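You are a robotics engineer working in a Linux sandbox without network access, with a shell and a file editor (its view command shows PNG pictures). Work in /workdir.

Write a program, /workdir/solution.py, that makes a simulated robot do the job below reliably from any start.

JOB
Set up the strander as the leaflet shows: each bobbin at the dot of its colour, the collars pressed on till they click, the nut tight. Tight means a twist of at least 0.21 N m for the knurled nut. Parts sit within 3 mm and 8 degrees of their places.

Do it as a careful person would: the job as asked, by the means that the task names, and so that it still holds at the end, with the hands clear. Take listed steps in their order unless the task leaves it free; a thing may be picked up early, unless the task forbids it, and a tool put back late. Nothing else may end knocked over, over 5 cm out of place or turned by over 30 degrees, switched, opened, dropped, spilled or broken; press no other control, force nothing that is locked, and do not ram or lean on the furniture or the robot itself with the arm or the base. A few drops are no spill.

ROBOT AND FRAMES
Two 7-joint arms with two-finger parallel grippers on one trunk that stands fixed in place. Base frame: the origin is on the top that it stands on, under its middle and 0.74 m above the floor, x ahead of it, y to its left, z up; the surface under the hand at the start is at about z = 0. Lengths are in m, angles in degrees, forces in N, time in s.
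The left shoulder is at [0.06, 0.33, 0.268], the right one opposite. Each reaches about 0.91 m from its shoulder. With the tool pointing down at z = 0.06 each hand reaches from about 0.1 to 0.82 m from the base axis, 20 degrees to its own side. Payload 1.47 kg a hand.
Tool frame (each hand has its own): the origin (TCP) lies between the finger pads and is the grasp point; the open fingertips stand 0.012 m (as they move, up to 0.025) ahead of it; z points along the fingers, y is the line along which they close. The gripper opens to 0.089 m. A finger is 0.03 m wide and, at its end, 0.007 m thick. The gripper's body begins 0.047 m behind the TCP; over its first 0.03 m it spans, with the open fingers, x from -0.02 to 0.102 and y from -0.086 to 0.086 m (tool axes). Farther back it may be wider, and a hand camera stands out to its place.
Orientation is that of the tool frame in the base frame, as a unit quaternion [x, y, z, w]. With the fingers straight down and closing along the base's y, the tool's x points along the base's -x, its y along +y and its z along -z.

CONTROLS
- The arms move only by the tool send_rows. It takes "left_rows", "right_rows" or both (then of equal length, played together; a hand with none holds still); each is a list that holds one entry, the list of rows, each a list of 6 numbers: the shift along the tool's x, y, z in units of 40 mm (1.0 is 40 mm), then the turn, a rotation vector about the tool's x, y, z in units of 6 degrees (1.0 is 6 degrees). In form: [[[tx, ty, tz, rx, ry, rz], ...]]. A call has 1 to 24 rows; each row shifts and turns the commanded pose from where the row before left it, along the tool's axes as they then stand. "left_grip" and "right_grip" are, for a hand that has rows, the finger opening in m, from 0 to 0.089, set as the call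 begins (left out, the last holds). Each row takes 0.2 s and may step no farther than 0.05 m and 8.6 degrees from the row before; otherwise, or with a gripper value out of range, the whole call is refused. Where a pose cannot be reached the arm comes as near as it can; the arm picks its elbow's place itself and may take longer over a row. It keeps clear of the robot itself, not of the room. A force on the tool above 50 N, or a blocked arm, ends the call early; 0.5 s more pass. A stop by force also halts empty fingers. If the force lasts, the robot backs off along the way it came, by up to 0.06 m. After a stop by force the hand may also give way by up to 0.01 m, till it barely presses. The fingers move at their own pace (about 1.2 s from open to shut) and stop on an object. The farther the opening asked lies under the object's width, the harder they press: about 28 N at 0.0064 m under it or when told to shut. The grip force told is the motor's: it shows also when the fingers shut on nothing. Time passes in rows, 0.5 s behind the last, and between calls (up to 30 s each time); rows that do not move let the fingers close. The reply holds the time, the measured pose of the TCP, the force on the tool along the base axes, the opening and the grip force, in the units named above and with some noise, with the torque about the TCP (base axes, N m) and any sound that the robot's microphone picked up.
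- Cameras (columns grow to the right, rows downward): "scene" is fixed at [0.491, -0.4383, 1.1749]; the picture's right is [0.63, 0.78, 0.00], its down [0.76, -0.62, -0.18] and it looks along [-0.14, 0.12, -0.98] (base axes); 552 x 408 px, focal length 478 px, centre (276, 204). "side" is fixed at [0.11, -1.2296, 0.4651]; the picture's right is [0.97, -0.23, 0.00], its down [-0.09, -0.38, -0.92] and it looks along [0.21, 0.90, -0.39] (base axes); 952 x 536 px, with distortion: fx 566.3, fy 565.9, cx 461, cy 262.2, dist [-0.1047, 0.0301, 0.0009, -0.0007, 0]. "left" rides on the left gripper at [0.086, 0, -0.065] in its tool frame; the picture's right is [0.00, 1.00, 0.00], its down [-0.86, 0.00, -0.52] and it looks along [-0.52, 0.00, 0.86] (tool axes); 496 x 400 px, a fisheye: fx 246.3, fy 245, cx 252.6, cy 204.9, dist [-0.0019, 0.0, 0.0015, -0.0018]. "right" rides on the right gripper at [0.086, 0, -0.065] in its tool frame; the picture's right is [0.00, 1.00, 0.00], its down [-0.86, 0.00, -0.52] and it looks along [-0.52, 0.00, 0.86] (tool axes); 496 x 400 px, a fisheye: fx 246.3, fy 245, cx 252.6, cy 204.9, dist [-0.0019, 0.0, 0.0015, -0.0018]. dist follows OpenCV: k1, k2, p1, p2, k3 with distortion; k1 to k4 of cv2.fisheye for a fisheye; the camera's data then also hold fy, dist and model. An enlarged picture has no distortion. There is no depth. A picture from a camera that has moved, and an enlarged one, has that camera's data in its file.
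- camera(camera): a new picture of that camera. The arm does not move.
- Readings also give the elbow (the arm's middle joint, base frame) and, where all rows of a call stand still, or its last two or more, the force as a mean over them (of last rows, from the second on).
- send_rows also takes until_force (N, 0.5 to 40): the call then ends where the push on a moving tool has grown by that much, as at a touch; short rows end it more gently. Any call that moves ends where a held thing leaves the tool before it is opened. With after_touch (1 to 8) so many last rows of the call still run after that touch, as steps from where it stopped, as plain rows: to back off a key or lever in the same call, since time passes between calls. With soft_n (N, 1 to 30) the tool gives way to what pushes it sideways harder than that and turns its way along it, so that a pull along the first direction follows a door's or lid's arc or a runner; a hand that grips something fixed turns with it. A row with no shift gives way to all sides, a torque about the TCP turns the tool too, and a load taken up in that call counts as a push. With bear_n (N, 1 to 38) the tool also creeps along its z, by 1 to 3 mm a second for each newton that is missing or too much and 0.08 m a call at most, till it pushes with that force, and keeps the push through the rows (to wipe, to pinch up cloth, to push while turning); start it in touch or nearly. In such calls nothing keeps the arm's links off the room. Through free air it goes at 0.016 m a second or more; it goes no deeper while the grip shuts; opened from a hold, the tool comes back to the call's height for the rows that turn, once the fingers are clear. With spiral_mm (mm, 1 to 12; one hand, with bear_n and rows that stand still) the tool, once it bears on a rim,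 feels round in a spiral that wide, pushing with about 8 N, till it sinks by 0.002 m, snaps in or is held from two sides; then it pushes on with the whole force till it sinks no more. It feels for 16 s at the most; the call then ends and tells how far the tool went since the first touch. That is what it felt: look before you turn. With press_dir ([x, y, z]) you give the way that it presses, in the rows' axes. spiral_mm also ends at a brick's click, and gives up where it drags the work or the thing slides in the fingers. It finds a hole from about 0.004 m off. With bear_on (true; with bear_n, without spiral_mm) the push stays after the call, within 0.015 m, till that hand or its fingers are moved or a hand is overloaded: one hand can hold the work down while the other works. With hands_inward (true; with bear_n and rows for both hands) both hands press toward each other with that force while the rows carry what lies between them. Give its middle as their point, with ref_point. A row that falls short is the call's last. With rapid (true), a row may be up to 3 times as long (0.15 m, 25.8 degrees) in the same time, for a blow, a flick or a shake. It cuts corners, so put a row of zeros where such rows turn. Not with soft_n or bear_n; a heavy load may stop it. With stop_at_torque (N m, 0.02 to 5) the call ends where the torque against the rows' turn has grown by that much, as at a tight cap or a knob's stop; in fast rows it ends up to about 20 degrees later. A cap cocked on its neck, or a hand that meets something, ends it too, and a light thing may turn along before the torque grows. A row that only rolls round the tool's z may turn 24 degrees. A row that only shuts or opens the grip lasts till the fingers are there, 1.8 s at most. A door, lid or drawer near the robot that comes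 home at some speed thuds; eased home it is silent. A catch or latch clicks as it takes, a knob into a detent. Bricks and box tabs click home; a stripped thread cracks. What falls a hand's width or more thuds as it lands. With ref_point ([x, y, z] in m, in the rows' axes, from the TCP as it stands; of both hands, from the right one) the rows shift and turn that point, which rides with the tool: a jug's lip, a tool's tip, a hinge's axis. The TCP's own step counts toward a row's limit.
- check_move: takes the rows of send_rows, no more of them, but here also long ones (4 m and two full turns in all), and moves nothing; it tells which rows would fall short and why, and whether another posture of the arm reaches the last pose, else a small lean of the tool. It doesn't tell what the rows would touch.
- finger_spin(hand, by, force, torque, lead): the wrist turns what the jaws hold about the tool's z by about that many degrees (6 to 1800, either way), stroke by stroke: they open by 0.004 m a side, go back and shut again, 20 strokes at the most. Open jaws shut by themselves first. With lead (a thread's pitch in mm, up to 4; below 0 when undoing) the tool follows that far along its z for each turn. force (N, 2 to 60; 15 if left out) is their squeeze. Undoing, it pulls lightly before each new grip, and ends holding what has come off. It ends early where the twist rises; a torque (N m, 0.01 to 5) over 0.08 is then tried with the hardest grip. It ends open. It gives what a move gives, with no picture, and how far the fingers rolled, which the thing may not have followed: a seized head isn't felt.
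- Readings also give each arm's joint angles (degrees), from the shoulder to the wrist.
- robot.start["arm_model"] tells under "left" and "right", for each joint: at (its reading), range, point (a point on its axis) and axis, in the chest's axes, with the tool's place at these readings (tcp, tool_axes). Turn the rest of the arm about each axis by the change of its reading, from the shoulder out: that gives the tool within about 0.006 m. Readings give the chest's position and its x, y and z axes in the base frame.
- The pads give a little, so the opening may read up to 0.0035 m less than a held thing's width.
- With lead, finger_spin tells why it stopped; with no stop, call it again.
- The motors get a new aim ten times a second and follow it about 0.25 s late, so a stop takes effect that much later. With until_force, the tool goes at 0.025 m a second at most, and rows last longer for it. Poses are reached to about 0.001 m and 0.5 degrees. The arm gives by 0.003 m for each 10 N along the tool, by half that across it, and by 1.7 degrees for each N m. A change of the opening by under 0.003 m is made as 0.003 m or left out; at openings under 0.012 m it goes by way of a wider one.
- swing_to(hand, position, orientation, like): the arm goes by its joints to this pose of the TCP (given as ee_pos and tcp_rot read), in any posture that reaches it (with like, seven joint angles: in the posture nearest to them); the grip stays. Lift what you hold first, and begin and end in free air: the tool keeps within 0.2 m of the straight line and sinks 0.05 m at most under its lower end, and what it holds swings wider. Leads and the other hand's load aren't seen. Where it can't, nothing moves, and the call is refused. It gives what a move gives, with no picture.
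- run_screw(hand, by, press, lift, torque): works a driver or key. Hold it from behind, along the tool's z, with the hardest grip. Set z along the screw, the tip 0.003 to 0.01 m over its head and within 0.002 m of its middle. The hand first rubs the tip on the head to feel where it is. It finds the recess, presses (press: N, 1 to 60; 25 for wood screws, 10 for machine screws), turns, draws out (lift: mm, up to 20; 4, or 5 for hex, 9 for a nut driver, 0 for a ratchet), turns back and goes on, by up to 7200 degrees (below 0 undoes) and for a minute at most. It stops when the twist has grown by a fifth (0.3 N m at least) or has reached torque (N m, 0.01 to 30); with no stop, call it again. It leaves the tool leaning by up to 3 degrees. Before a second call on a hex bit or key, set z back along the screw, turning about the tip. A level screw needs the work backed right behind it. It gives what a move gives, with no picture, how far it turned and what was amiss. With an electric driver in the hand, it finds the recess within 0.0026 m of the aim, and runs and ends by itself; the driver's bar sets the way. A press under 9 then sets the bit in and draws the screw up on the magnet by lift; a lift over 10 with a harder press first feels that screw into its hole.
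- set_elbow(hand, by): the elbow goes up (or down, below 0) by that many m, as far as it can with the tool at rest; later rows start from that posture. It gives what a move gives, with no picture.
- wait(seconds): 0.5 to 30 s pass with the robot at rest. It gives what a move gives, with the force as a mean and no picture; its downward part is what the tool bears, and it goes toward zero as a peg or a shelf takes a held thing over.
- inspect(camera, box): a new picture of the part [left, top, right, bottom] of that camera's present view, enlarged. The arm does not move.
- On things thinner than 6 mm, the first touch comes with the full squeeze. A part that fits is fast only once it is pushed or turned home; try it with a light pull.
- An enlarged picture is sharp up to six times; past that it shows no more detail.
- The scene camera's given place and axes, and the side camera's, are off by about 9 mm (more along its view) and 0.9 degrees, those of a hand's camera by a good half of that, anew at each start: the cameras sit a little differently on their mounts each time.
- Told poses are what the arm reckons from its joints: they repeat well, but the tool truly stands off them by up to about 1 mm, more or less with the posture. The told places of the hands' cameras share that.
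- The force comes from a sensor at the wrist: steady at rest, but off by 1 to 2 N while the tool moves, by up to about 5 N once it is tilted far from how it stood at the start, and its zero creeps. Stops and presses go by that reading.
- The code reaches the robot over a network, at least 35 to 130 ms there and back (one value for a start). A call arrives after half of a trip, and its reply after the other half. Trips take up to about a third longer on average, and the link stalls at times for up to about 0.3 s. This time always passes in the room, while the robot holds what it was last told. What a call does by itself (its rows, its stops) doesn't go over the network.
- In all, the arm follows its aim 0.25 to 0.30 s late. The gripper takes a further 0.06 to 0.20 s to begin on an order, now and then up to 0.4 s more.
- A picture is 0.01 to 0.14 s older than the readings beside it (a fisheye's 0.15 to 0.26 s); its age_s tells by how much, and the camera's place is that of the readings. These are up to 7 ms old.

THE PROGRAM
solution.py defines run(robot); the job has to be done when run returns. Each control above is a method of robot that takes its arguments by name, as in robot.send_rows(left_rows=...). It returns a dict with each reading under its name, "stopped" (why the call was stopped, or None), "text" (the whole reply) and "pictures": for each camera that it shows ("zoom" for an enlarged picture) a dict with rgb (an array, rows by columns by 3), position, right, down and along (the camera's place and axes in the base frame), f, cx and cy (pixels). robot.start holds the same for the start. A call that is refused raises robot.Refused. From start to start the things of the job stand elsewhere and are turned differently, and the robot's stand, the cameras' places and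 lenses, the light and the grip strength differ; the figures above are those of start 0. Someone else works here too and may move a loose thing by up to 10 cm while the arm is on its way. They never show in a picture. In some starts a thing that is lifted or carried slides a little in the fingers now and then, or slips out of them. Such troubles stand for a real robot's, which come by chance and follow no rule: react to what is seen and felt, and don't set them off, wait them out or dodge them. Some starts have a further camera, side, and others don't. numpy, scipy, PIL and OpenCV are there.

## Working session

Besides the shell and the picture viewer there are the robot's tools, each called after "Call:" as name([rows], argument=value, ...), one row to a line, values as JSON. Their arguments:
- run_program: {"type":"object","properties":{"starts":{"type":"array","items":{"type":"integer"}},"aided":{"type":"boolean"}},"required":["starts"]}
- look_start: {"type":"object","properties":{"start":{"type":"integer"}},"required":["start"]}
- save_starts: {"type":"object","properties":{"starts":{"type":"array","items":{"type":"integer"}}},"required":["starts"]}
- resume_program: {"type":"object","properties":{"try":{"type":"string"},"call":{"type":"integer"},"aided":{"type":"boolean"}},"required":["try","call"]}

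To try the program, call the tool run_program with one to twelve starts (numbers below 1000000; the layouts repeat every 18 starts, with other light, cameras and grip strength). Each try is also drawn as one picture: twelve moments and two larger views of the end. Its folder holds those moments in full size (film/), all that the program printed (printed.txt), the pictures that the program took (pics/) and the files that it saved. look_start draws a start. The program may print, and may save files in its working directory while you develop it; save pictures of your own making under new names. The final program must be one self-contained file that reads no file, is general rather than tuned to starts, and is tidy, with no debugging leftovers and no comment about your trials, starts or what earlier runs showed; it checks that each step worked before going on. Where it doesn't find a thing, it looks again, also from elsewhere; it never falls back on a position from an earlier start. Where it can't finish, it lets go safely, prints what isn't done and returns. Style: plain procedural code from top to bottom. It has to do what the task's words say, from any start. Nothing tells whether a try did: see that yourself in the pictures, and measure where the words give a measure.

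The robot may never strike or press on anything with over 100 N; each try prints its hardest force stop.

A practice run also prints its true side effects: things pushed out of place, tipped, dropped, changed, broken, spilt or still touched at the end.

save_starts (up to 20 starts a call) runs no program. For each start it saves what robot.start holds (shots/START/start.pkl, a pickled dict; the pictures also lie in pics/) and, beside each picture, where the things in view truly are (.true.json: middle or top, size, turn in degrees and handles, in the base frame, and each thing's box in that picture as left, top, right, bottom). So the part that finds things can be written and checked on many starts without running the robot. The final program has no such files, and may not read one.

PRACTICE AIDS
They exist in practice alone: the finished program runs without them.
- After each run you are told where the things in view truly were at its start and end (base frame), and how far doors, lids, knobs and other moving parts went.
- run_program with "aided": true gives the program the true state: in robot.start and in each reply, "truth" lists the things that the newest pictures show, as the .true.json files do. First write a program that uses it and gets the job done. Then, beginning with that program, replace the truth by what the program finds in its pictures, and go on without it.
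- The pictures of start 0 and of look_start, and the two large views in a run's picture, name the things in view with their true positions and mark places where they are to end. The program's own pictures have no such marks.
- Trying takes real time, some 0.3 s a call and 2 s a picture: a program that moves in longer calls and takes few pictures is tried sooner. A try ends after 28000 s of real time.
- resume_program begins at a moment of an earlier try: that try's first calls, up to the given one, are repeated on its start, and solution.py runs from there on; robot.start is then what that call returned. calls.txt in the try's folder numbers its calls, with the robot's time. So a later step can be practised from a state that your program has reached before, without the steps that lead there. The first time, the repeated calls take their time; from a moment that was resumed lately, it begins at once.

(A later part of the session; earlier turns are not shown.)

```bash
cd /workdir && cat src/f_work.py
```

```text
# ---------------------------------------------------------------- choosing how to carry a part

def upright_grips(kind):
    """The ways to hold a standing part, as stances in its own frame and ordered by heading, and their prices."""
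    shape = KINDS[kind]
    heading, lean, on_pad = grid(np.arange(0, 360, 15), LEANS, [-0.011, -0.006, 0, 0.006, 0.011]).T
    height = shape.tips + (0.015 + on_pad * np.sign(lean)) * np.abs(np.sin(np.radians(lean)))
    anchor = np.column_stack([on_pad, 0 * lean, np.full(len(lean), fingertip(shape.width))])
    position = np.outer(height, UP) - np.einsum("nij,nj->ni", tool_axes(heading, lean), anchor)
    prices = (lean / 15) ** 2 + (on_pad / 0.007) ** 4 + (150 * (height - shape.tips)) ** 2
    if kind == "bridge":
        off_line = np.abs(wrap(heading, 180))
        prices = np.where((off_line <= 15) & (lean >= -30), prices + off_line / 15, np.inf)
    return np.column_stack([position, heading, lean]), np.where(height < shape.height - 0.005, prices, np.inf)


def side_grips(kind):
    """The same for a toppled part; the fingers' corners clear the bench whether it lies or stands."""
    shape = KINDS[kind]
    heading, lying_lean = grid([0, 180], SIDE_LEANS).T
    lean = lying_lean + LYING * level(heading)[:, 0]
    steep, flat = np.cos(np.radians(lean)), np.abs(np.sin(np.radians(lean)))
    past_axis = np.minimum(shape.radius - 0.002 - 0.015 * np.abs(steep), 0.007 * flat)
    off_middle = np.maximum(0.002 + 0.015 * flat - shape.height / 2, -0.007 * np.abs(steep)) * np.clip(3 * steep, -1, 1)
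    tips = np.column_stack([past_axis, 0 * lean, shape.height / 2 + off_middle])
    position = tips - tool_axes(heading, lean)[..., 2] * fingertip(shape.width)
    return np.column_stack([position, heading, lean]), np.abs(lying_lean) / 40


def grips_for(part):
    return side_grips(part.kind) if part.pitch else upright_grips(part.kind)


def holding(part, grips, turn=0):
    """The stances of a tool that has these grips on a part."""
    origin, axes = part_frames(part, np.r_[part.foot, part.yaw + turn])
    heading, lean = grips[..., 3:4], grips[..., 4:]
    lean = wrap(lean - part.pitch * np.cos(np.radians(heading)))
    return np.concatenate([origin + grips[..., :3] @ axes.T, heading + part.yaw + turn, lean], -1)


def grip_on(frame, hand):
    """The tool's stance in a part's frame."""
    (origin, axes), (position, hand_axes) = frame, tool(hand)
    return stance_of(((position - origin) @ axes, axes.T @ hand_axes))


def headroom(part):
    """How far the hand goes straight up from a grip on this part, with it or without it."""
    shape = KINDS[part.kind]
    if part.place is not None:
        return max(shape.entry - shape.seat, shape.height - shape.tips) + 0.02
    return CARRY_Z + 0.003


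def wide_open(part):
    return KINDS[part.kind].width + 0.01


def grip_costs(hand, part, prices, maps, grips=None):
    stances = holding(part, grips_for(part)[0] if grips is None else grips)
    return stance_costs(hand, stances, prices, wide_open(part), headroom(part), maps)


def however_turned(costs, kind):
    """For each grip, the least cost of the grips that are the same on a part that is turned."""
    symmetry = KINDS[kind].symmetry
    return np.tile(costs.reshape(symmetry, -1).min(0), symmetry)


def free_spots(part, heights):
    """Places on the bench with room for a part, those on its way to the strander first."""
    inner = cv2.erode(job.bench, np.uint8(ring(0, 0.03, 0.01)))
    corner, spots = job.bench_points[0, 0, :2], []
    yaws = np.arange(0, 180, 30) if part.kind == "bridge" else [0]
    for foot, yaw in itertools.product(job.bench_points[::5, ::5][inner[::5, ::5] > 0], yaws):
        points = placed(part_points(part.kind), (foot, yawed(yaw)))
        cells = np.clip(np.int32((points[:, :2] - corner) / 0.01 + 0.5), 0, len(inner) - 1)
        if inner[cells[:, 1], cells[:, 0]].all() and overlap(heights, points) <= 0:
            spots.append(new_part(part.kind, foot, yaw, part.colour))
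    return sorted(spots, key=lambda spot: apart(spot.foot, part.foot) + 1.5 * apart(spot.foot, job.strander.centre))


def plan(parts, seat):
    """The best (part, hand, costs by grip, goal): to the seat, or first to a spot that is handier."""
    kind, (grips, prices) = seat.kind, grips_for(seat)
    upright = np.where((np.abs(grips[:, 4]) <= STEEPEST_SEATING) & (prices < 5), prices, np.inf)
    maps = {hand: height_maps(hand) for hand in HANDS}
    seating = {hand: however_turned(grip_costs(hand, seat, upright, maps[hand]), kind) for hand in HANDS}
    takes = []
    for part, hand in itertools.product(parts, HANDS):
        variety = seat.setbacks * (job.random.random(len(prices)) + 2 * job.random.random())
        takes.append((part, hand, grip_costs(hand, part, prices + variety, height_maps(hand, part))))
    best = min(((part, hand, costs + seating[hand], seat) for part, hand, costs in takes), key=lambda way: way[2].min())
    part, hand, taking = min(takes, key=lambda take: take[2].min())
    least = taking.min() + min(costs.min() for costs in seating.values()) + RELAY_PRICE
    if best[2].min() > least:
        handy = however_turned(np.where(taking < taking.min() + 3, RELAY_PRICE, np.inf), kind)
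        for spot in free_spots(part, maps[hand][-1])[:200]:
            costs = taking + however_turned(grip_costs(hand, spot, handy, maps[hand]), kind)
            if costs.min() < best[2].min():
                costs += min(grip_costs(then, spot, seating[then], maps[then]).min() for then in HANDS)
            if costs.min() < best[2].min():
                best = (part, hand, costs, spot)
            if best[2].min() < least + 1:
                break
    return best


def plan_righting(part):
    """The like for a toppled part: to a spot with a quarter turn toward upright, or first to one where that can be."""
    (grips, prices), maps = grips_for(part), {hand: height_maps(hand, part) for hand in HANDS}
    turns = range(0, 360, 30) if part.pitch == UPSIDE_DOWN else [0] if part.kind == "nut" else [0, 180]
    twins = [new_part(part.kind, part.foot, part.yaw + turn, part.colour, part.pitch) for turn in turns]
    takes = [(twin, hand, grip_costs(hand, twin, prices + job.random.random(len(prices)), maps[hand]))
             for twin, hand in itertools.product(twins, HANDS)]
    erecting = np.where(np.abs(grips[:, 4]) <= max(SIDE_LEANS), RELAY_PRICE, np.inf)
    best = (part, HANDS[0], np.full(len(grips), np.inf), None)
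    for spot in free_spots(part, maps[min(takes, key=lambda take: take[2].min())[1]][-1])[:90:3]:
        for pitch, yaw in itertools.product({part.pitch - LYING, LYING}, range(0, 360, 30)):
            goal = new_part(part.kind, spot.foot, yaw, part.colour, pitch)
            putting = {hand: grip_costs(hand, goal, 4 * apart(goal.foot, part.foot), maps[hand], grips) for hand in HANDS}
            onward = min((costs + erecting).min() for costs in putting.values()) if pitch else 0
            ways = [(twin, hand, costs + putting[hand] + onward, goal) for twin, hand, costs in takes]
            best = min([best, *ways], key=lambda way: way[2].min())
    part.yaw = best[0].yaw
    return part, *best[1:]


def find(seat):
    """A loose part for this seat, just seen from above; one that has fallen comes first."""
    unvisited = list(lookouts())
    for _ in range(len(unvisited) + 10):
        known = [part for part in job.loose if name_of(part) == name_of(seat)]
        fallen = [part for part in known if part.pitch or part.foot[2] > 0]
        if fallen:
            part, seen = fallen[0], examine(fallen[0])
        elif known:
            part, hand, costs, _ = plan(known, seat)
            hands = [hand] if np.isfinite(costs.min()) else HANDS
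            look_at(part.foot, hands, 0.27, holding(part, grips_for(part)[0])[costs.argmin(), 3])
            seen = next((new for new in job.loose if new is not part and name_of(new) == name_of(seat)
                         and apart(new.foot, part.foot) < 0.015), None)
            if seen and seat.setbacks and is_round(seen):
                seen = examine(seen) or seen
        elif unvisited:
            with contextlib.suppress(Setback):
                search(seat, unvisited.pop(0))
            continue
        else:
            break
        strike_off(part)
        if seen:
            return seen
        unvisited.insert(0, part.foot)
    raise Setback(f"the {name_of(seat)} is not to be found")


# ---------------------------------------------------------------- taking and setting down

def part_close_up(hand, kind, frame):
    shape = KINDS[kind]
    return close_up(hand, frame[0] + frame[1][:, 2] * shape.height * 0.7, 0.07 if kind == "bridge" else shape.radius + 0.014)


def measure(hand, part, spread):
    """[x, y, z, yaw] of a part near where it is expected, from a close-up; None if it is not there."""
    view = part_close_up(hand, part.kind, part_frames(part))
    if part.pitch:
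        sureness, seen = fit_pose(view, part, 0.0006)
        return np.r_[seen.foot, seen.yaw] if sureness > 0.2 else None
    fit, share = fit_part(view, part, spread)
    return fit if share > 0.6 else None


def take(hand, part, costs):
    """Pick a part off the bench by the cheapest grip that the arm can get to; tell the grip."""
    shape, rise = KINDS[part.kind], headroom(part)
    park(other(hand))
    set_jaws(hand, wide_open(part))
    grips, _ = grips_for(part)
    grip = grips[go_to_best(hand, holding(part, grips), costs, rise, height_maps(hand, part))]
    fit = measure(hand, part, (0.002, 0.002, 0))
    if fit is None or apart(fit, part.foot) > 0.006:
        raise Setback(f"the {name_of(part)} is not where it was")
    turn = part.yaw - fit[3] if part.kind == "plate" else 0
    part.foot, part.yaw = fit[:3], fit[3]
    stance = holding(part, grip, turn)
    glide(hand, [raised(stance, rise)], 0.001)
    if not in_reach(hand, np.linspace(raised(stance, rise), stance, 4)):
        raise Setback(f"the {hand} hand does not reach down to the {name_of(part)}")
    if move(hand, [stance], 0.005, until_force=6):
        raise Setback(f"the fingers met something beside the {name_of(part)}")
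    set_jaws(hand, shape.width - 0.008)
    if abs(jaws(hand) - shape.width) > 0.0035:
        set_jaws(hand, wide_open(part))
        raise Setback(f"the fingers missed the {name_of(part)}")
    strike_off(part)
    position, axes = tool(hand)
    part.foot = part.foot + axes[:, 1] * ((position - part.foot) @ axes[:, 1]) * (1, 1, 0)
    job.held = SimpleNamespace(hand=hand, part=part, grip=grip_on(part_frames(part), hand))
    glide(hand, [raised(stance, rise)])


def touch_stances(point):
    """Stances in which the shut fingertips touch a point from above."""
    heading, lean = grid(np.arange(0, 360, 15), np.arange(-50, 51, 10)).T
    edge = np.column_stack([-0.015 * np.sign(lean), 0 * lean, np.full(len(lean), fingertip(0.0))])
    return np.column_stack([point - np.einsum("nij,nj->ni", tool_axes(heading, lean), edge), heading, lean])


def slide_out(part):
    """Draw a part out of a nook with the shut fingertips on its top."""
    shape, (_, prices) = KINDS[part.kind], grips_for(part)
    maps, ways = {hand: height_maps(hand, part) for hand in HANDS}, []
    offsets = shape.radius * grid([-0.5, 0], [-0.5, 0, 0.5], [0]) * (part.pitch != LYING)
    for direction, distance in grid(np.arange(0, 360, 30), [0.03, 0.06, 0.09]):
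        shifts = np.linspace(0, distance, 7)[:, None] * level(direction)
        track = placed(part_points(part.kind), part_frames(part)) + shifts[1:, None]
        if all(overlap(maps[hand][0], track).max() > 0.001 for hand in HANDS):
            continue
        end = new_part(part.kind, part.foot + shifts[-1], part.yaw, part.colour, part.pitch)
        then = min(grip_costs(hand, end, np.where(prices < 3, prices, np.inf), maps[hand]).min() for hand in HANDS)
        touches = placed(offsets, (part.foot + stature(part) * UP, yawed(direction)))
        stances = np.concatenate([touch_stances(touch) for touch in touches])
        off_centre = np.repeat(length(offsets / shape.radius - (-0.5, 0, 0)), len(stances) // len(offsets))
        for hand in HANDS:
            costs = then + 20 * distance + (stances[:, 4] / 30) ** 2 + 3 * off_centre
            for shift in shifts[::2]:
                costs = stance_costs(hand, stances + np.r_[shift, 0, 0], costs, 0.0, 0.05, maps[hand])
            ways.append((costs.min(), hand, stances, costs, shifts[-1]))
    cost, hand, stances, costs, shift = min(ways, key=lambda way: way[0], default=[np.inf] * 5)
    if not np.isfinite(cost):
        raise Setback(f"no hand can get at the {name_of(part)}")
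    park(other(hand))
    set_jaws(hand, 0.0)
    stance = stances[go_to_best(hand, stances, costs, 0.05, maps[hand])]
    glide(hand, [raised(stance, 0.02)], 0.001)
    if abs(lower(hand, stance)) > 0.004:
        raise Setback(f"the {name_of(part)} is not under the fingertips")
    position, axes = job.aim[hand]
    bear_down(hand, 5, [STILL] + rows_along(job.aim[hand], [stance_of((position + shift, axes))], 0.005))
    part.foot = part.foot + shift
    lift(hand, stance[2] + 0.05)


def check_grip():
    """See how the part sits in the fingers now."""
    hand, part, grip = job.held.hand, job.held.part, job.held.grip
    shape, (position, axes) = KINDS[part.kind], tool(hand)
    if abs(jaws(hand) - shape.width) > 0.0035:
        raise Setback(f"the {name_of(part)} is no longer between the pads")
    own = axes @ tool_axes(grip[3], grip[4]).T
    foot = position - own @ grip[:3]

    def frames_for(guesses):
        tipped = Rotation.from_rotvec(np.outer(guesses[:, 2], axes[:, 1]), degrees=True).as_matrix()
        turned = tipped @ own @ yawed(guesses[:, 3])
        slid = guesses[:, :2] @ np.array([-UP, axes[:, 1]])
        return foot + slid + (shape.tips + 0.006) * (own[:, 2] - turned[..., 2]), turned

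    view = part_close_up(hand, part.kind, (foot, own))
    edges = outline(part.kind, bearing((view.position - foot) @ own))
    spread = (0.003, 0.0005, 2, {"plate": 2, "bridge": 0.3}.get(part.kind, 0))
    fit, share = fit_outline(view, edges, frames_for, np.zeros(4), spread, 0.002)
    if share < 0.5:
        raise Setback(f"the {name_of(part)} sits askew in the fingers")
    origin, turned = frames_for(np.where(np.abs(fit) > (0.001, 0.001, 2, 1), fit, 0)[None])
    job.held.grip = grip_on((origin[0], turned[0]), hand)


def bear_down(hand, force, rows=(STILL,) * 3, **options):
    """Push straight down with a force through these rows; tell what was felt and heard."""
    reply = send(hand, list(rows), bear_n=force, press_dir=(-UP @ tool(hand)[1]).tolist(), **options)
    job.aim[hand] = tool(hand)
    return reply["text"]


def lower(hand, home, force=5):
    """Go down toward a stance, giving way sideways, till something bears; tell how far above it that is."""
    below = stance_of(job.aim[hand])
    below[2] = home[2] - 0.004
    move(hand, [below], 0.003, until_force=force, soft_n=2)
    job.aim[hand] = tool(hand)
    return tool(hand)[0][2] - home[2]


def slide_on(hand, seat, home):
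    """Lower the held part on to its seat, feeling for the way in if it catches; tell if it got there."""
    travel = KINDS[seat.kind].entry - KINDS[seat.kind].seat
    glide(hand, [raised(home, 0.005 + travel)], 0.0005)
    left = lower(hand, home)
    if left > travel - 0.004:
        bear_down(hand, 8, spiral_mm=4)
        left = lower(hand, home)
    if 0.004 < left < travel - 0.004:
        left = lower(hand, home, 10)
    return left < 0.004


def carry(goal):
    """Bring the held part over a goal, turned as suits the arm."""
    hand, grip, maps = job.held.hand, job.held.grip, height_maps(job.held.hand)
    turns = np.zeros(1) if goal.pitch else np.arange(0, 360, 360 / KINDS[goal.kind].symmetry)
    stances = np.array([holding(goal, grip, turn) for turn in turns])
    costs = stance_costs(hand, stances, turning(hand, stances), wide_open(goal), headroom(goal), maps)
    load = (part_points(goal.kind) - 0.01 * UP - grip[:3]) @ tool_axes(grip[3], grip[4])
    goal.yaw += turns[go_to_best(hand, stances, costs, headroom(goal), maps, load)]


def release(goal):
    hand, home = job.held.hand, holding(goal, job.held.grip)
    set_jaws(hand, wide_open(goal))
    job.held = None
    lift(hand, home[2] + headroom(goal))


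def set_down(spot):
    """Set the held part down on the bench."""
    carry(spot)
    hand, home = job.held.hand, holding(spot, job.held.grip)
    glide(hand, [raised(home, 0.02)])
    if lower(hand, home) > 0.015:
        raise Setback(f"something is in the way of the {name_of(spot)}")
    job.loose.append(spot)
    release(spot)


def put_on(seat):
    """Put the held part on its seat."""
    hand = job.held.hand
    seat.foot = seat.place + job.strander.shift[hand]
    carry(seat)
    for _ in range(3):
        check_grip()
        home = holding(seat, job.held.grip)
        glide(hand, [raised(home, headroom(seat))])
        if slide_on(hand, seat, home):
            return release(seat)
        lift(hand, home[2] + headroom(seat))
    raise Setback(f"the {name_of(seat)} does not go on")


def lift(hand, z):
    """Raise the hand straight up to this height."""
    stance = stance_of(job.aim[hand])
    stance[2] = max(stance[2], z)
    glide(hand, [stance])


def is_seated(hand, seat, sunk=0.0):
    """Whether a close-up shows the part on its seat, or so far under it."""
    part = new_part(seat.kind, seat.place + job.strander.shift[hand] - sunk * UP, seat.yaw)
    fit = measure(hand, part, (0.0007, 0.0007, 0.002))
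    return fit is not None and apart(fit, part.foot) < 0.0025 and abs(fit[2] - part.foot[2]) < 0.0025


def turning(hand, stances):
    """The price of turning the hand to these stances."""
    return np.abs(wrap(stances[:, 3] - stance_of(job.aim[hand])[3])) / 360


def press_home(hand, collar):
    """Press a collar down with the shut fingertips till it clicks, easing off what pushes sideways."""
    top = collar.place + job.strander.shift[hand] + (KINDS["collar"].height + 0.001) * UP
    maps, stances = height_maps(hand), touch_stances(top)
    costs = stance_costs(hand, stances, (stances[:, 4] / 8) ** 2 + turning(hand, stances), 0.0, 0.02, maps)
    set_jaws(hand, 0.0)
    stance = stances[go_to_best(hand, stances, costs, 0.02, maps)]
    glide(hand, [raised(stance, 0.004)], 0.001)
    unloaded, clicked = force_on(hand), False
    for push in (10, 18, 25, 30, 34, 38):
        position, axes = job.aim[hand]
        eased = position + (force_on(hand) - unloaded) * (1, 1, 0) * SIDEWAYS_GIVE
        clicked = "snap" in bear_down(hand, push, rows_along(job.aim[hand], [stance_of((eased, axes))], 0.01) + [STILL] * 2)
        if clicked:
            break
    lift(hand, stance[2] + 0.02)
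    if not clicked:
        raise Setback("the collar does not click")


def tighten(nut):
    """Run the nut down its thread till the twist has risen."""
    (grips, prices), rise = grips_for(nut), headroom(nut)
    grips = grips[prices == 0]
    maps = {hand: height_maps(hand) for hand in HANDS}
    costs = {hand: stance_costs(hand, holding(nut, grips), 0, wide_open(nut), rise, maps[hand]) for hand in HANDS}
    hand = min(HANDS, key=lambda hand: costs[hand].min() + (hand in job.parked))
    nut.foot = nut.place + job.strander.shift[hand]
    stances = holding(nut, grips)
    park(other(hand))
    set_jaws(hand, wide_open(nut))
    stance = stances[go_to_best(hand, stances, costs[hand] + turning(hand, stances), rise, maps[hand])]
    glide(hand, [stance], 0.0005)
    for _ in range(8):
        reply = call("finger_spin", hand=hand, by=1800, lead=THREAD_PITCH_MM, torque=NUT_TORQUE)
        job.aim[hand] = tool(hand)
        if reply["stopped"]:
            break
    lift(hand, stance[2] + rise)
    if "torque asked" not in (reply["stopped"] or "") or not is_seated(hand, nut, THREAD_TRAVEL):
        raise Setback("the nut is not tight")
    nut.foot[2] -= THREAD_TRAVEL


def fill(seat):
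    """Bring a part to its seat, by way of other spots if need be, unless it is there already; tell which hand saw it."""
    if seat.setbacks:
        hand = hover(seat.place, HANDS, 0.24, slant=30)
        depths = np.linspace(0, THREAD_TRAVEL, 3) if seat.kind == "nut" else [0.0]
        if any(is_seated(hand, seat, sunk) for sunk in depths):
            return hand
    for _ in range(6):
        part = find(seat)
        part, hand, costs, goal = plan_righting(part) if part.pitch else plan([part], seat)
        if not np.isfinite(costs.min()):
            slide_out(part)
            continue
        take(hand, part, costs)
        if goal is not seat:
            set_down(goal)
            continue
        put_on(seat)
        if not is_seated(hand, seat):
            raise Setback(f"the {name_of(seat)} is not on its seat")
        return hand
    raise Setback(f"the {name_of(seat)} does not come within reach")


def mount(seat):
    hand = fill(seat)
    if seat.kind == "collar":
        press_home(hand, seat)
    if seat.kind == "nut":
        tighten(seat)
    job.seated.append(seat)


def recover():
    """Put down what a hand still holds, or look where it has fallen."""
    if not job.held:
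        return
    hand, part, grip = job.held.hand, job.held.part, job.held.grip
    part.foot = tool(hand)[0] * (1, 1, 0)
    if abs(jaws(hand) - KINDS[part.kind].width) > 0.0035:
        job.held = None
        set_jaws(hand, wide_open(part))
        return search(part, part.foot)
    maps, spots = height_maps(hand), []
    for spot, yaw in itertools.product(free_spots(part, maps[-1])[:60], range(0, 360, 60)):
        spot = new_part(part.kind, spot.foot, spot.yaw + yaw * is_round(part), part.colour, part.pitch)
        spots.append((grip_costs(hand, spot, job.random.random() + 4 * apart(spot.foot, part.foot), maps, grip[None])[0], spot))
    if not spots:
        raise Setback(f"there is no room to put the {name_of(part)} down")
    set_down(min(spots, key=lambda spot: spot[0])[1])


def new_seat(kind, place, yaw=0.0, colour=None):
    seat = new_part(kind, place + KINDS[kind].seat * UP, yaw, colour)
    seat.place = seat.foot.copy()
    return seat


def seats_by_step():
    """The leaflet's steps, each as the seats that it fills."""
    centre, yaw = job.strander.centre, job.strander.yaw
    return [[new_seat("bobbin", spindle(number), colour=colour) for colour, number in spindles_by_colour().items()],
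            [new_seat("collar", spindle(number)) for number in range(6)],
            [new_seat("plate", centre, yaw + 30)], [new_seat("nut", centre)],
            [new_seat("bridge", centre, yaw)], [new_seat("die", centre)]]


def prepare():
    """Learn where things are and what is to be done."""
    get_bearings()
    for hand in sorted(HANDS, key=lambda hand: apart(job.shoulder[hand], job.strander.centre)):
        park(other(hand))
        calibrate(hand)
    take_stock()
    job.steps = seats_by_step()


def assemble():
    """Fill the seats step by step; a seat that keeps giving trouble waits till the others of its step are filled."""
    for step in job.steps:
        while step:
            seat = step[0]
            try:
                recover()
                mount(seat)
                step.pop(0)
            except job.mishaps as mishap:
                seat.setbacks += 1
                if seat.setbacks > MOST_SETBACKS:
                    raise
                print(f"Trying again: {mishap}.")
                if seat.setbacks % 2 == 0:
                    step.append(step.pop(0))


def withdraw():
    """Let go of what is still held, low over something that bears it, and take the hands away."""
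    with contextlib.suppress(*job.mishaps):
        recover()
    if job.held:
        hand, stance = job.held.hand, stance_of(job.aim[job.held.hand])
        lower(hand, raised(stance, -stance[2]))
        set_jaws(hand, wide_open(job.held.part))
        job.held = None
    for hand in sorted(job.aim, key=lambda hand: hand in job.parked):
        try:
            park(hand)
        except job.mishaps:
            with contextlib.suppress(*job.mishaps):
                lift(hand, PARK_Z)


def run(robot):
    chest = np.array(robot.start["chest position"])
    vars(job).update(
        robot=robot, mishaps=(Setback, robot.Refused), readings=dict(robot.start), random=np.random.default_rng(0),
        shoulder={hand: chest + robot.start["arm_model"][hand]["point"][0] for hand in HANDS},
        mount={hand: np.zeros(6) for hand in HANDS}, gain={}, lens={}, aim={}, parked=set(), snags=[],
        bench=0, wall=None, dots=[], loose=[], seated=[], held=None, steps=None)
    try:
        prepare()
        assemble()
        print("The strander is set up.")
    except job.mishaps as mishap:
        undone = [name_of(seat) for step in job.steps for seat in step] if job.steps else ["all of the job"]
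        print(f"Giving up: {mishap}. Not done: {', '.join(undone)}.")
    if job.wall:
        withdraw()
```

```bash
cd /workdir && cat src/c_room.py src/e_learn.py
```

```text
# ---------------------------------------------------------------- what stands on the bench

def column(centre, radius, top):
    """An upright body, as its ground plan and its height."""
    return centre[:2] + radius * level(np.arange(0, 360, 10))[:, :2], top


def block(centre, yaw, along, across, top):
    corners = np.array([[along[i], across[j], 0] for i, j in ((0, 0), (1, 0), (1, 1), (0, 1))])
    return centre[:2] + (corners @ yawed(yaw).T)[:, :2], top


def spindle(number):
    return job.strander.centre + SPINDLE_RING * level(job.strander.yaw + 30 + 60 * number)


def part_frames(part, places=None):
    """The part's own frame, or what it would be at rows of [x, y, z, yaw]."""
    shape, places = KINDS[part.kind], np.r_[part.foot, part.yaw] if places is None else places
    axes = yawed(places[..., 3]) @ Rotation.from_euler("y", part.pitch, degrees=True).as_matrix()
    middle = places[..., :3] + UP * stature(part) / 2
    return middle - axes[..., 2] * shape.height / 2, axes


def stature(part):
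    return 2 * KINDS[part.kind].radius if part.pitch == LYING else KINDS[part.kind].height


def part_bodies(part):
    shape, z = KINDS[part.kind], part.foot[2]
    if part.pitch == LYING:
        ends, sides = np.outer((shape.height / 2, shape.radius), (-1, 1))
        return [block(part.foot, part.yaw, ends, sides, z + stature(part))]
    if part.kind == "plate":
        return [column(part.foot, shape.radius, z + 0.007), column(part.foot, 0.015, z + shape.height)]
    bodies = [column(part.foot, shape.radius, z + shape.height)]
    if part.kind == "bridge":
        ends = (-BRIDGE_HALF_LENGTH, BRIDGE_HALF_LENGTH)
        bodies.append(block(part.foot, part.yaw, ends, (-0.012, 0.012), z + shape.height))
    return bodies


def fixed_bodies():
    """The strander with what is on it, the leaflet, and the robot's feet."""
    centre, yaw = job.strander.centre, job.strander.yaw
    bodies = [block(centre, yaw, (-0.159, 0.159), (-0.069, 0.069), 0.02), column(centre, DISC_RADIUS, DISC_Z),
              column(centre, 0.012, 0.125), column(centre, 0.008, 0.163)]
    bodies += [column(spindle(number), 0.006, 0.105) for number in range(6)]
    bodies += [column(centre + side * POST_OFFSET * level(yaw), 0.008, 0.207) for side in (-1, 1)]
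    for part in job.seated:
        bodies += part_bodies(part)
    foot, facing, sides = job.leaflet.foot, job.leaflet.yaw, (-BOARD_WIDTH / 2, BOARD_WIDTH / 2)
    for share in np.arange(0, 1, 1 / 16):
        bodies.append(block(foot, facing, (share * BOARD_RUN - 0.003, BOARD_FOOT), sides, (share + 1 / 16) * BOARD_RISE))
    for shoulder in job.shoulder.values():
        bodies += [column(shoulder, 0.066, 0.015), column(shoulder, 0.052, 0.33)]
    return bodies + [column(np.zeros(3), 0.052, 0.06), block(np.zeros(3), 0, (-0.12, 0.05), (-0.03, 0.03), 0.12),
                     column(np.array([-0.04, 0]), 0.03, 2.0)]


def hide(seen, view, points, bodies, margin=0.004):
    """Clear in the mask of a flattened view what these bodies cover."""
    corner, step, z = points[0, 0, :2], points[0, 1, 0] - points[0, 0, 0], points[0, 0, 2]
    covered = np.zeros(seen.shape, np.uint8)
    for plan, top in bodies:
        if top > z:
            stretch = (view.position[2] - z) / max(view.position[2] - top, 0.02)
            plan = np.r_[plan, view.position[:2] + (plan - view.position[:2]) * stretch]
        elif top < z - 0.012:
            continue
        cv2.fillConvexPoly(covered, cv2.convexHull(np.int32((plan - corner) / step + 0.5)), 1)
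    seen &= cv2.dilate(covered, np.uint8(ring(0, margin, step))) == 0


# ---------------------------------------------------------------- finding things

def strander_in(view):
    """(score, centre, yaw) of the best match for a grey disc between two blue wings."""
    step = 0.004
    image, points, seen = flatten(view, (0.4, 0.0), 0.03, 0.6, step)
    tints = tint(image)
    grey = zone_mean(likeness(tints, "grey", 1.5) * seen, ring(0, 0.115, step))
    blue = likeness(tints, "base", 2) * seen
    beyond = ring(0.125, 0.18, step)
    offsets = grid(*[(np.arange(len(beyond)) - len(beyond) // 2) * step] * 2)[:, ::-1]
    best = (0.0, None, None)
    for yaw in range(0, 180, 4):
        wings = (np.abs(offsets @ yawed(yaw)[:2, :2]) < (0.16, 0.07)).all(1).reshape(beyond.shape) & beyond
        score = grey * zone_mean(blue, wings)
        if score.max() > best[0]:
            best = (float(score.max()), points.reshape(-1, 3)[score.argmax()] * (1, 1, 0), yaw)
    return best


def dot_places(centre, yaw):
    return centre + DOT_RING * level(yaw + 30 + 60 * np.arange(6)) + DISC_Z * UP


def dots_in(view):
    """The dots that this view shows, as (number, pixel, colour)."""
    around = np.arange(0, 360, 10)
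    one_dot = np.concatenate([circle(radius, 0, around) for radius in (0.0102, 0.0114)])
    disc = np.concatenate([circle(0.0105, DISC_Z, around[::2], place * (1, 1, 0)) for place in dot_places(0, 0)]
                          + [circle(DISC_RADIUS, DISC_Z, around)])
    start = np.r_[job.strander.centre, job.strander.yaw]
    rough, _ = fit_outline(view, disc, upright_frames, start, (0.008, 0.008, 0.004, 2))
    dots = []
    for number, place in enumerate(dot_places(rough[:3], rough[3])):
        fine, share = fit_outline(view, one_dot, upright_frames, np.r_[place, 0], (0.001, 0.001, 0.0005, 0))
        image, _, seen = flatten(view, fine, fine[2], 0.005, 0.001)
        if share > 0.9 and seen.all():
            dots.append((number, project(view, fine[:3]), np.median(image.reshape(-1, 3), 0)))
    return dots


def find_leaflet(views):
    """Fit the leaning board, which stands along one side of the strander, to the paper; tell if it fits."""
    def on_board(sideways, upward):
        return np.array([(share * BOARD_RUN, y, share * BOARD_RISE + 0.003) for y, share in grid(sideways, upward)])

    edge = BOARD_WIDTH / 2
    across, rising = np.linspace(-edge + 0.01, edge - 0.01, 14), np.linspace(0.03, 0.9, 7)
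    inside = np.r_[on_board(across, [0.02, 0.06]), on_board([-edge + 0.005, edge - 0.005], rising),
                   on_board(across[1::3], rising[1:])]
    outside = np.r_[on_board([-edge - 0.008, edge + 0.008], rising), grid([-0.008, -0.02], across, [0])]
    points = np.r_[inside, outside]
    weights = np.r_[np.ones(len(inside)), np.full(len(outside), -1.5)]
    papers = [likeness(tint(view.image), "paper") for view in views]

    def score(guesses, progress):
        places = placed(points, (guesses * (1, 1, 0), yawed(guesses[:, 2])))
        total = 0.0
        for view, paper in zip(views, papers):
            pixels = project(view, places)
            found = sample(cv2.GaussianBlur(paper, (0, 0), 4 - 3 * progress), pixels)
            total = total + ((found - 0.25) * in_sight(view, places, pixels)) @ weights
        return total

    sides = job.strander.yaw + np.array([90, -90])
    guesses = [best_guess(score, np.r_[(job.strander.centre + 0.2 * level(side))[:2], side], (0.04, 0.04, 8))
               for side in sides]
    scores = score(np.array(guesses), 1.0)
    x, y, yaw = guesses[scores.argmax()]
    job.leaflet = SimpleNamespace(foot=np.array([x, y, 0.0]), yaw=yaw)
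    job.wall_yaw = sides[scores.argmax()]
    return scores.max() > 8


def note_bench(view):
    """Add the bare wood in this view to the map of the bench."""
    image, points, seen = flatten(view, (0.4, 0.0), 0.0, 1.0, 0.01)
    wood = np.uint8(seen & (likeness(tint(image), "wood", 1.3) > 0.4))
    job.bench_points = points
    job.bench = job.bench | cv2.morphologyEx(wood, cv2.MORPH_OPEN, np.ones((3, 3), np.uint8))


def wall_body():
    """The wall stands behind the leaflet, where the bench ends."""
    centre, backward = job.strander.centre, level(job.wall_yaw)
    plan, _ = block(job.leaflet.foot, job.leaflet.yaw, (0, BOARD_FOOT), (-BOARD_WIDTH / 2, BOARD_WIDTH / 2), 0)
    behind = ((plan - centre[:2]) @ backward[:2]).max()
    bench = (job.bench_points[job.bench > 0] - centre) @ backward
    while np.count_nonzero(np.abs(bench - behind - 0.015) < 0.005) > 12:
        behind += 0.005
    return block(centre, job.wall_yaw, (behind, 2.0), (-2.0, 2.0), 2.0)


def new_part(kind, foot, yaw=0.0, colour=None, pitch=UPRIGHT):
    """A part: foot is the point under its middle, and the top of a lying one points along its yaw."""
    return SimpleNamespace(kind=kind, colour=colour, foot=np.array(foot, float), yaw=float(yaw), pitch=pitch,
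                           place=None, setbacks=0)


def name_of(part):
    return f"{part.colour} {part.kind}" if part.colour else part.kind


def is_round(part):
    return KINDS[part.kind].symmetry == 24


def same_place(part, another):
    return part.kind == another.kind and apart(part.foot, another.foot) < 1.8 * KINDS[part.kind].radius


def peaks(score, points, least, spacing):
    """The points where the score is highest in its surroundings, the best first."""
    score = score.copy()
    while score.max() > least:
        point = points.reshape(-1, 3)[score.argmax()]
        score[apart(points, point) < spacing] = 0
        yield point


def parts_in(view, centre, half):
    """The upright loose parts in a square of the bench, and a test for whether a part would show."""
    step, bodies, found = 0.0015, fixed_bodies(), []
    layers = {}
    for z in (0.05, 0.018):
        image, points, seen = flatten(view, centre, z, half, step)
        hide(seen, view, points, bodies)
        seen &= apart(points, view.position) < 1.25 * (view.position[2] - z)
        layers[z] = (tint(image), points, seen)

    tints, points, seen = layers[0.05]
    core = zone_mean(np.clip((115 - lightness(tints)) / 30, 0, 1) * seen, ring(0, 0.011, step))
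    for colour in BOBBIN_COLOURS:
        face = zone_mean(likeness(tints, colour, 1.3) * seen, ring(0.0155, 0.0215, step))
        found += [new_part("bobbin", point * (1, 1, 0), colour=colour) for point in peaks(face * core, points, 0.55, 0.05)]

    tints, points, seen = layers[0.018]
    free = seen.copy()
    hide(free, view, points, [body for part in found for body in part_bodies(part)], 0.002)
    yellow = free & (likeness(tints, "bridge", 1.3) > 0.3)
    light = np.log(lightness(tints) + 10)
    boss = ring(0.014, 0.02, step)
    hole = zone_mean(light, boss) - zone_mean(light, ring(0, 0.01, step))
    for point in peaks(zone_mean(yellow, boss) ** 2 * np.tanh(hole / 0.2), points, 0.5, 0.16):
        bar = points[yellow & (np.abs(apart(points, point) - 0.06) < 0.03)] - point
        along = level(2 * bearing(bar)).sum(0)
        if length(along) * step ** 2 > 0.0012:
            found.append(new_part("bridge", point * (1, 1, 0), bearing(along) / 2))
    for point in peaks(zone_mean(likeness(tints, "plate", 1.3) * free, ring(0.017, 0.042, step)), points, 0.45, 0.09):
        found.append(new_part("plate", (point + (point - view.position) * 0.013 / view.position[2]) * (1, 1, 0)))
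    hide(free, view, points, [body for part in found for body in part_bodies(part)], 0.002)
    wood = zone_mean(likeness(tints, "wood", 2), ring(0.018, 0.026, step))
    for kind, colour, slack, contrast in (("collar", "collar", 1.3, 0.3), ("nut", "nut", 1.0, 0.4), ("die", "grey", 1.3, 1.0)):
        face = ring(0.0065, KINDS[kind].radius - 0.0015, step)
        hole = zone_mean(light, face) - zone_mean(light, ring(0, 0.003, step))
        score = zone_mean(likeness(tints, colour, slack) * free, face)
        score *= np.tanh(hole / contrast) * np.clip(wood / 0.35, 0, 1)
        found += [new_part(kind, point * (1, 1, 0)) for point in peaks(score, points, 0.4, 0.022)]

    def would_show(part):
        _, points, seen = layers[0.05 if part.kind == "bobbin" else 0.018]
        plan = np.concatenate([plan for plan, _ in part_bodies(part)])
        cells = np.int32((plan - points[0, 0, :2]) / step + 0.5)
        shown = seen if part.kind == "bobbin" else free
        return (cells >= 0).all() and (cells < len(seen)).all() and shown[cells[:, 1], cells[:, 0]].all()

    return found, would_show


def fit_part(view, part, spread):
    """[x, y, z, yaw] of an upright part near where it is expected, and the share of its edges that shows."""
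    yaw = part.yaw
    if part.kind == "plate":
        image, points, _ = flatten(view, part.foot, part.foot[2] + 0.006, 0.042, 0.001)
        eyelets = (np.abs(apart(points, part.foot) - EYELET_RING) < 0.005) * np.maximum(tint(image)[..., 2] - 110, 0)
        yaw = bearing((eyelets[..., None] * level(6 * bearing(points - part.foot))).sum((0, 1))) / 6
    edges = outline(part.kind, bearing(view.position - part.foot) - yaw)
    spread = (*spread, {"plate": 2, "bridge": 1}.get(part.kind, 0))
    return fit_outline(view, edges, upright_frames, np.r_[part.foot, yaw], spread)


def fit_pose(view, part, spread):
    """A round part moved to fit the picture, in its own pose, and how sharply its edges show there."""
    origin, axes = part_frames(part)
    edges = whole_outline(part.kind, (view.position - origin) @ axes)
    spread = (spread, spread, 0, 5000 * spread * (part.pitch == LYING))
    fit, _ = fit_outline(view, edges, lambda places: part_frames(part, places), np.r_[part.foot, part.yaw], spread, 0.02)
    narrow, wide = (steps_across(view, edges, part_frames(part, fit[None]), 1, reach) for reach in (1, 4))
    return np.tanh(np.maximum(narrow - wide / 4, 0) / 5).mean(), new_part(part.kind, fit[:3], fit[3], part.colour, part.pitch)


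def pose_in(view, part):
    """How sure it is, and how a round part stands or lies near where it is thought to be."""
    radius, step = KINDS[part.kind].radius, 0.001
    image, points, _ = flatten(view, part.foot, part.foot[2] + radius, radius + 0.018, step)
    odd = zone_mean(oddness(image, np.ones(image.shape[:2], bool), 255), ring(0, 1.2 * radius, step))
    odd[apart(points, part.foot) > 0.009] = -1
    middle = np.r_[points[odd >= odd.max() - 0.02].mean(0)[:2], part.foot[2]]
    poses = [(0, UPRIGHT)] + [(yaw, LYING) for yaw in range(0, 180, 30)]
    if part.kind == "nut":
        poses += [(yaw + 180, pitch or UPSIDE_DOWN) for yaw, pitch in poses]
    rough = [fit_pose(view, new_part(part.kind, foot, yaw, part.colour, pitch), 0.002)
             for foot in (part.foot, middle) for yaw, pitch in poses]
    return max((fit_pose(view, guess, 0.0006) for _, guess in rough), key=lambda fit: fit[0])


def strays_in(view, centre, wanted):
    """Patches of a part's colour that nothing known explains, on the bench or on the strander's disc."""
    shape, step, strays = KINDS[wanted.kind], 0.002, []
    colour, patch = wanted.colour or {"die": "grey"}.get(wanted.kind, wanted.kind), ring(0, shape.radius, step)
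    bodies = fixed_bodies() + [job.wall] + [body for part in job.loose for body in part_bodies(part)]
    for floor, room in ((0.0, np.inf), (DISC_Z, DISC_RADIUS)):
        image, points, seen = flatten(view, centre, floor + shape.radius, 0.22, step)
        hide(seen, view, points, [body for body in bodies if floor < body[1] < 1])
        seen &= apart(points, job.strander.centre) < room
        if seen.any():
            odd = oddness(image, seen, 3 * len(patch))
            score = zone_mean(odd, patch) * np.clip(zone_mean(odd * likeness(tint(image), colour, 2), patch) / 0.2, 0, 1)
            strays += [new_part(wanted.kind, np.r_[point[:2], floor], 0, wanted.colour, LYING)
                       for point in peaks(score, points, 0.45, 2.5 * shape.radius)]
    return strays
# ---------------------------------------------------------------- getting to know the bench

def get_bearings():
    """Find the strander, the leaflet and the wall roughly, turning the hands in place if need be."""
    cameras, pictures = ("scene", *HANDS), job.robot.start["pictures"]
    job.gain = {camera: balance(camera, pictures[camera]) for camera in cameras}
    views = [as_view(camera, pictures[camera]) for camera in cameras]
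    for hand in HANDS:
        job.aim[hand] = position, axes = tool(hand)
        job.lens[hand] = lens = as_view(hand, pictures[hand])
        lens.on_tool = (axes.T @ (lens.told[0] - position), axes.T @ lens.told[1])
    for twist in (90, 0, -90, None):
        score, centre, yaw = max(map(strander_in, views), key=lambda match: match[0])
        job.strander = SimpleNamespace(centre=centre, yaw=yaw, shift={})
        if score > 0.17 and find_leaflet(views):
            break
        if twist is None:
            raise Setback("the strander and its leaflet are not in sight")
        for hand in HANDS:
            start = stance_of(job.aim[hand])
            azimuth = bearing(start[:3] - job.shoulder[hand])
            twists = np.linspace(wrap(start[3] - azimuth), twist, 12)
            glide(hand, np.array([[*start[:3], azimuth + step, 0] for step in twists]))
        views += [take_picture(camera) for camera in cameras]
    for view in views:
        note_bench(view)
    job.wall = wall_body()
    job.overviews = views


def calibrate(hand):
    """Look at the dots from several sides: that tells where they are and how the camera sits on the hand."""
    strander, sightings, first = job.strander, [], not job.strander.shift
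    azimuth = bearing(strander.centre - job.shoulder[hand])

    def misses(guess):
        places = dot_places(np.r_[guess[:2], 0], guess[2])
        seen = [(project(mounted(view, guess[3:]), places[number]) - pixel) * length(places[number] - view.position)
                / view.focal[0] / 0.0003 for view, number, pixel, _ in sightings]
        return np.r_[np.ravel(seen), (guess - expected) / leeway]

    for twist, distance, slant, sideways in CALIBRATION_VIEWS:
        maps = height_maps(hand)
        stances = look_stances(strander.centre + DISC_Z * UP, distance, slant)
        stances[:, :3] += sideways * level(stances[:, 3] + 90)
        twists = wrap(stances[:, 3] - azimuth)
        costs = look_costs(hand, stances, maps) + np.abs(twists - twist) / 20
        try:
            go_to_best(hand, stances, costs, 0, maps)
        except Setback:
            continue
        if not sightings:
            job.overviews.append(take_picture(hand))
            if first:
                _, strander.centre, yaw = strander_in(job.overviews[-1])
                strander.yaw += wrap(yaw - strander.yaw, 180)
            expected = np.r_[strander.centre[:2], strander.yaw, np.zeros(6)]
            leeway = np.r_[(0.02, 0.02, 5) if first else (0.001, 0.001, 0.2), [0.005] * 3, [0.01] * 3]
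        view = close_up(hand, strander.centre + DISC_Z * UP, 0.075 if sightings else 0.14)
        sightings += [(view, *dot) for dot in dots_in(view)]
        guess = least_squares(misses, expected, loss="soft_l1", x_scale=leeway).x
        job.mount[hand] = guess[3:]
        if first:
            strander.centre, strander.yaw = np.r_[guess[:2], 0], guess[2]
        strander.shift[hand] = np.r_[guess[:2], 0] - strander.centre
    if len(sightings) < 6:
        raise Setback(f"the {hand} camera does not make out the dots")
    job.dots += [(number, colour) for _, number, _, colour in sightings]


def spindles_by_colour():
    """The number of the spindle beside each colour's dot."""
    misses = np.zeros((6, 6))
    for number, colour in job.dots:
        misses[:, number] += length((tint([COLOURS[name] for name in BOBBIN_COLOURS]) - tint(colour)) * (1, 1, 0.1))
    counts = np.bincount([number for number, _ in job.dots], minlength=6)
    if np.count_nonzero(counts) < 5:
        raise Setback("the dots' colours cannot be made out")
    return dict(zip(BOBBIN_COLOURS, linear_sum_assignment(misses / np.maximum(counts, 1))[1]))


def note_parts(view, centre):
    """Bring the list of loose parts up to date, most exactly round a point of the bench."""
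    note_bench(view)
    found, would_show = parts_in(view, centre, 0.33)
    toppled = [part for part in job.loose if part.pitch]
    found = [part for part in found if not any(same_place(part, lying) for lying in toppled)]
    for part in found:
        if apart(part.foot, centre) < 0.1:
            fit, _ = fit_part(view, part, (0.002, 0.002, 0))
            part.foot, part.yaw = fit[:3], fit[3]
    job.loose = found + [part for part in job.loose if part.pitch or not (
        would_show(part) or any(same_place(part, new) for new in found))]


def strike_off(part):
    job.loose = [listed for listed in job.loose if listed is not part]


def take_stock():
    """Go over the first pictures again, now that the hand cameras are calibrated."""
    views = [mounted(view, job.mount[view.camera]) for view in job.overviews if view.camera in HANDS]
    find_leaflet(job.overviews)
    for view in views:
        note_parts(view, view.position + 0.15 * view.axes[:, 2])
    job.wall = wall_body()


def hover(point, hands, distance, heading=None, slant=15):
    """Aim the camera of the hand that can do it best down at a point; tell which hand."""
    options = []
    for hand in hands:
        maps = height_maps(hand)
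        stances = np.r_[look_stances(point, distance, slant), look_stances(point, distance + 0.08, slant)]
        costs = look_costs(hand, stances, maps, heading) + (hand in job.parked) + np.repeat([0, 1], len(stances) // 2)
        options.append((costs.min(), hand, stances, costs, maps))
    _, hand, stances, costs, maps = min(options, key=lambda option: option[0])
    park(other(hand))
    go_to_best(hand, stances, costs, 0, maps)
    return hand


def look_at(point, hands, distance, heading=None):
    view = take_picture(hover(point, hands, distance, heading))
    note_parts(view, point)
    return view


def examine(part):
    """List how a round part stands or lies, looking from as many sides as it takes; None if that stays unclear."""
    middle, radius = part.foot + KINDS[part.kind].radius * UP, KINDS[part.kind].radius + 0.022
    for turn in (0, 75, 135, 210):
        hand = hover(middle, HANDS, 0.22, part.yaw + turn, 30)
        sureness, seen = pose_in(close_up(hand, middle, radius), part)
        if sureness > 0.55:
            job.loose = [listed for listed in job.loose if not same_place(listed, seen)] + [seen]
            return seen
        if sureness < 0.25:
            break
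    return None


def search(wanted, point):
    """Look round a point of the bench for a part, also for one that has fallen over."""
    view = look_at(point, HANDS, 0.34, 137 * wanted.setbacks if wanted.setbacks else None)
    strays = strays_in(view, point, wanted) if is_round(wanted) else []
    for stray in sorted(strays, key=lambda stray: apart(stray.foot, point))[:3]:
        if examine(stray):
            return


def lookouts():
    """Points from which to search the bench, those near the strander first."""
    centre, backward = job.strander.centre, yawed(job.wall_yaw)
    points = centre + grid([-0.4, -0.15, 0.12], [-0.8, -0.52, -0.25, 0, 0.25, 0.52, 0.8], [0]) @ backward.T
    points = points[points[:, 0] > -0.05]
    return points[np.argsort(np.abs(apart(points, centre) - 0.25))]
```

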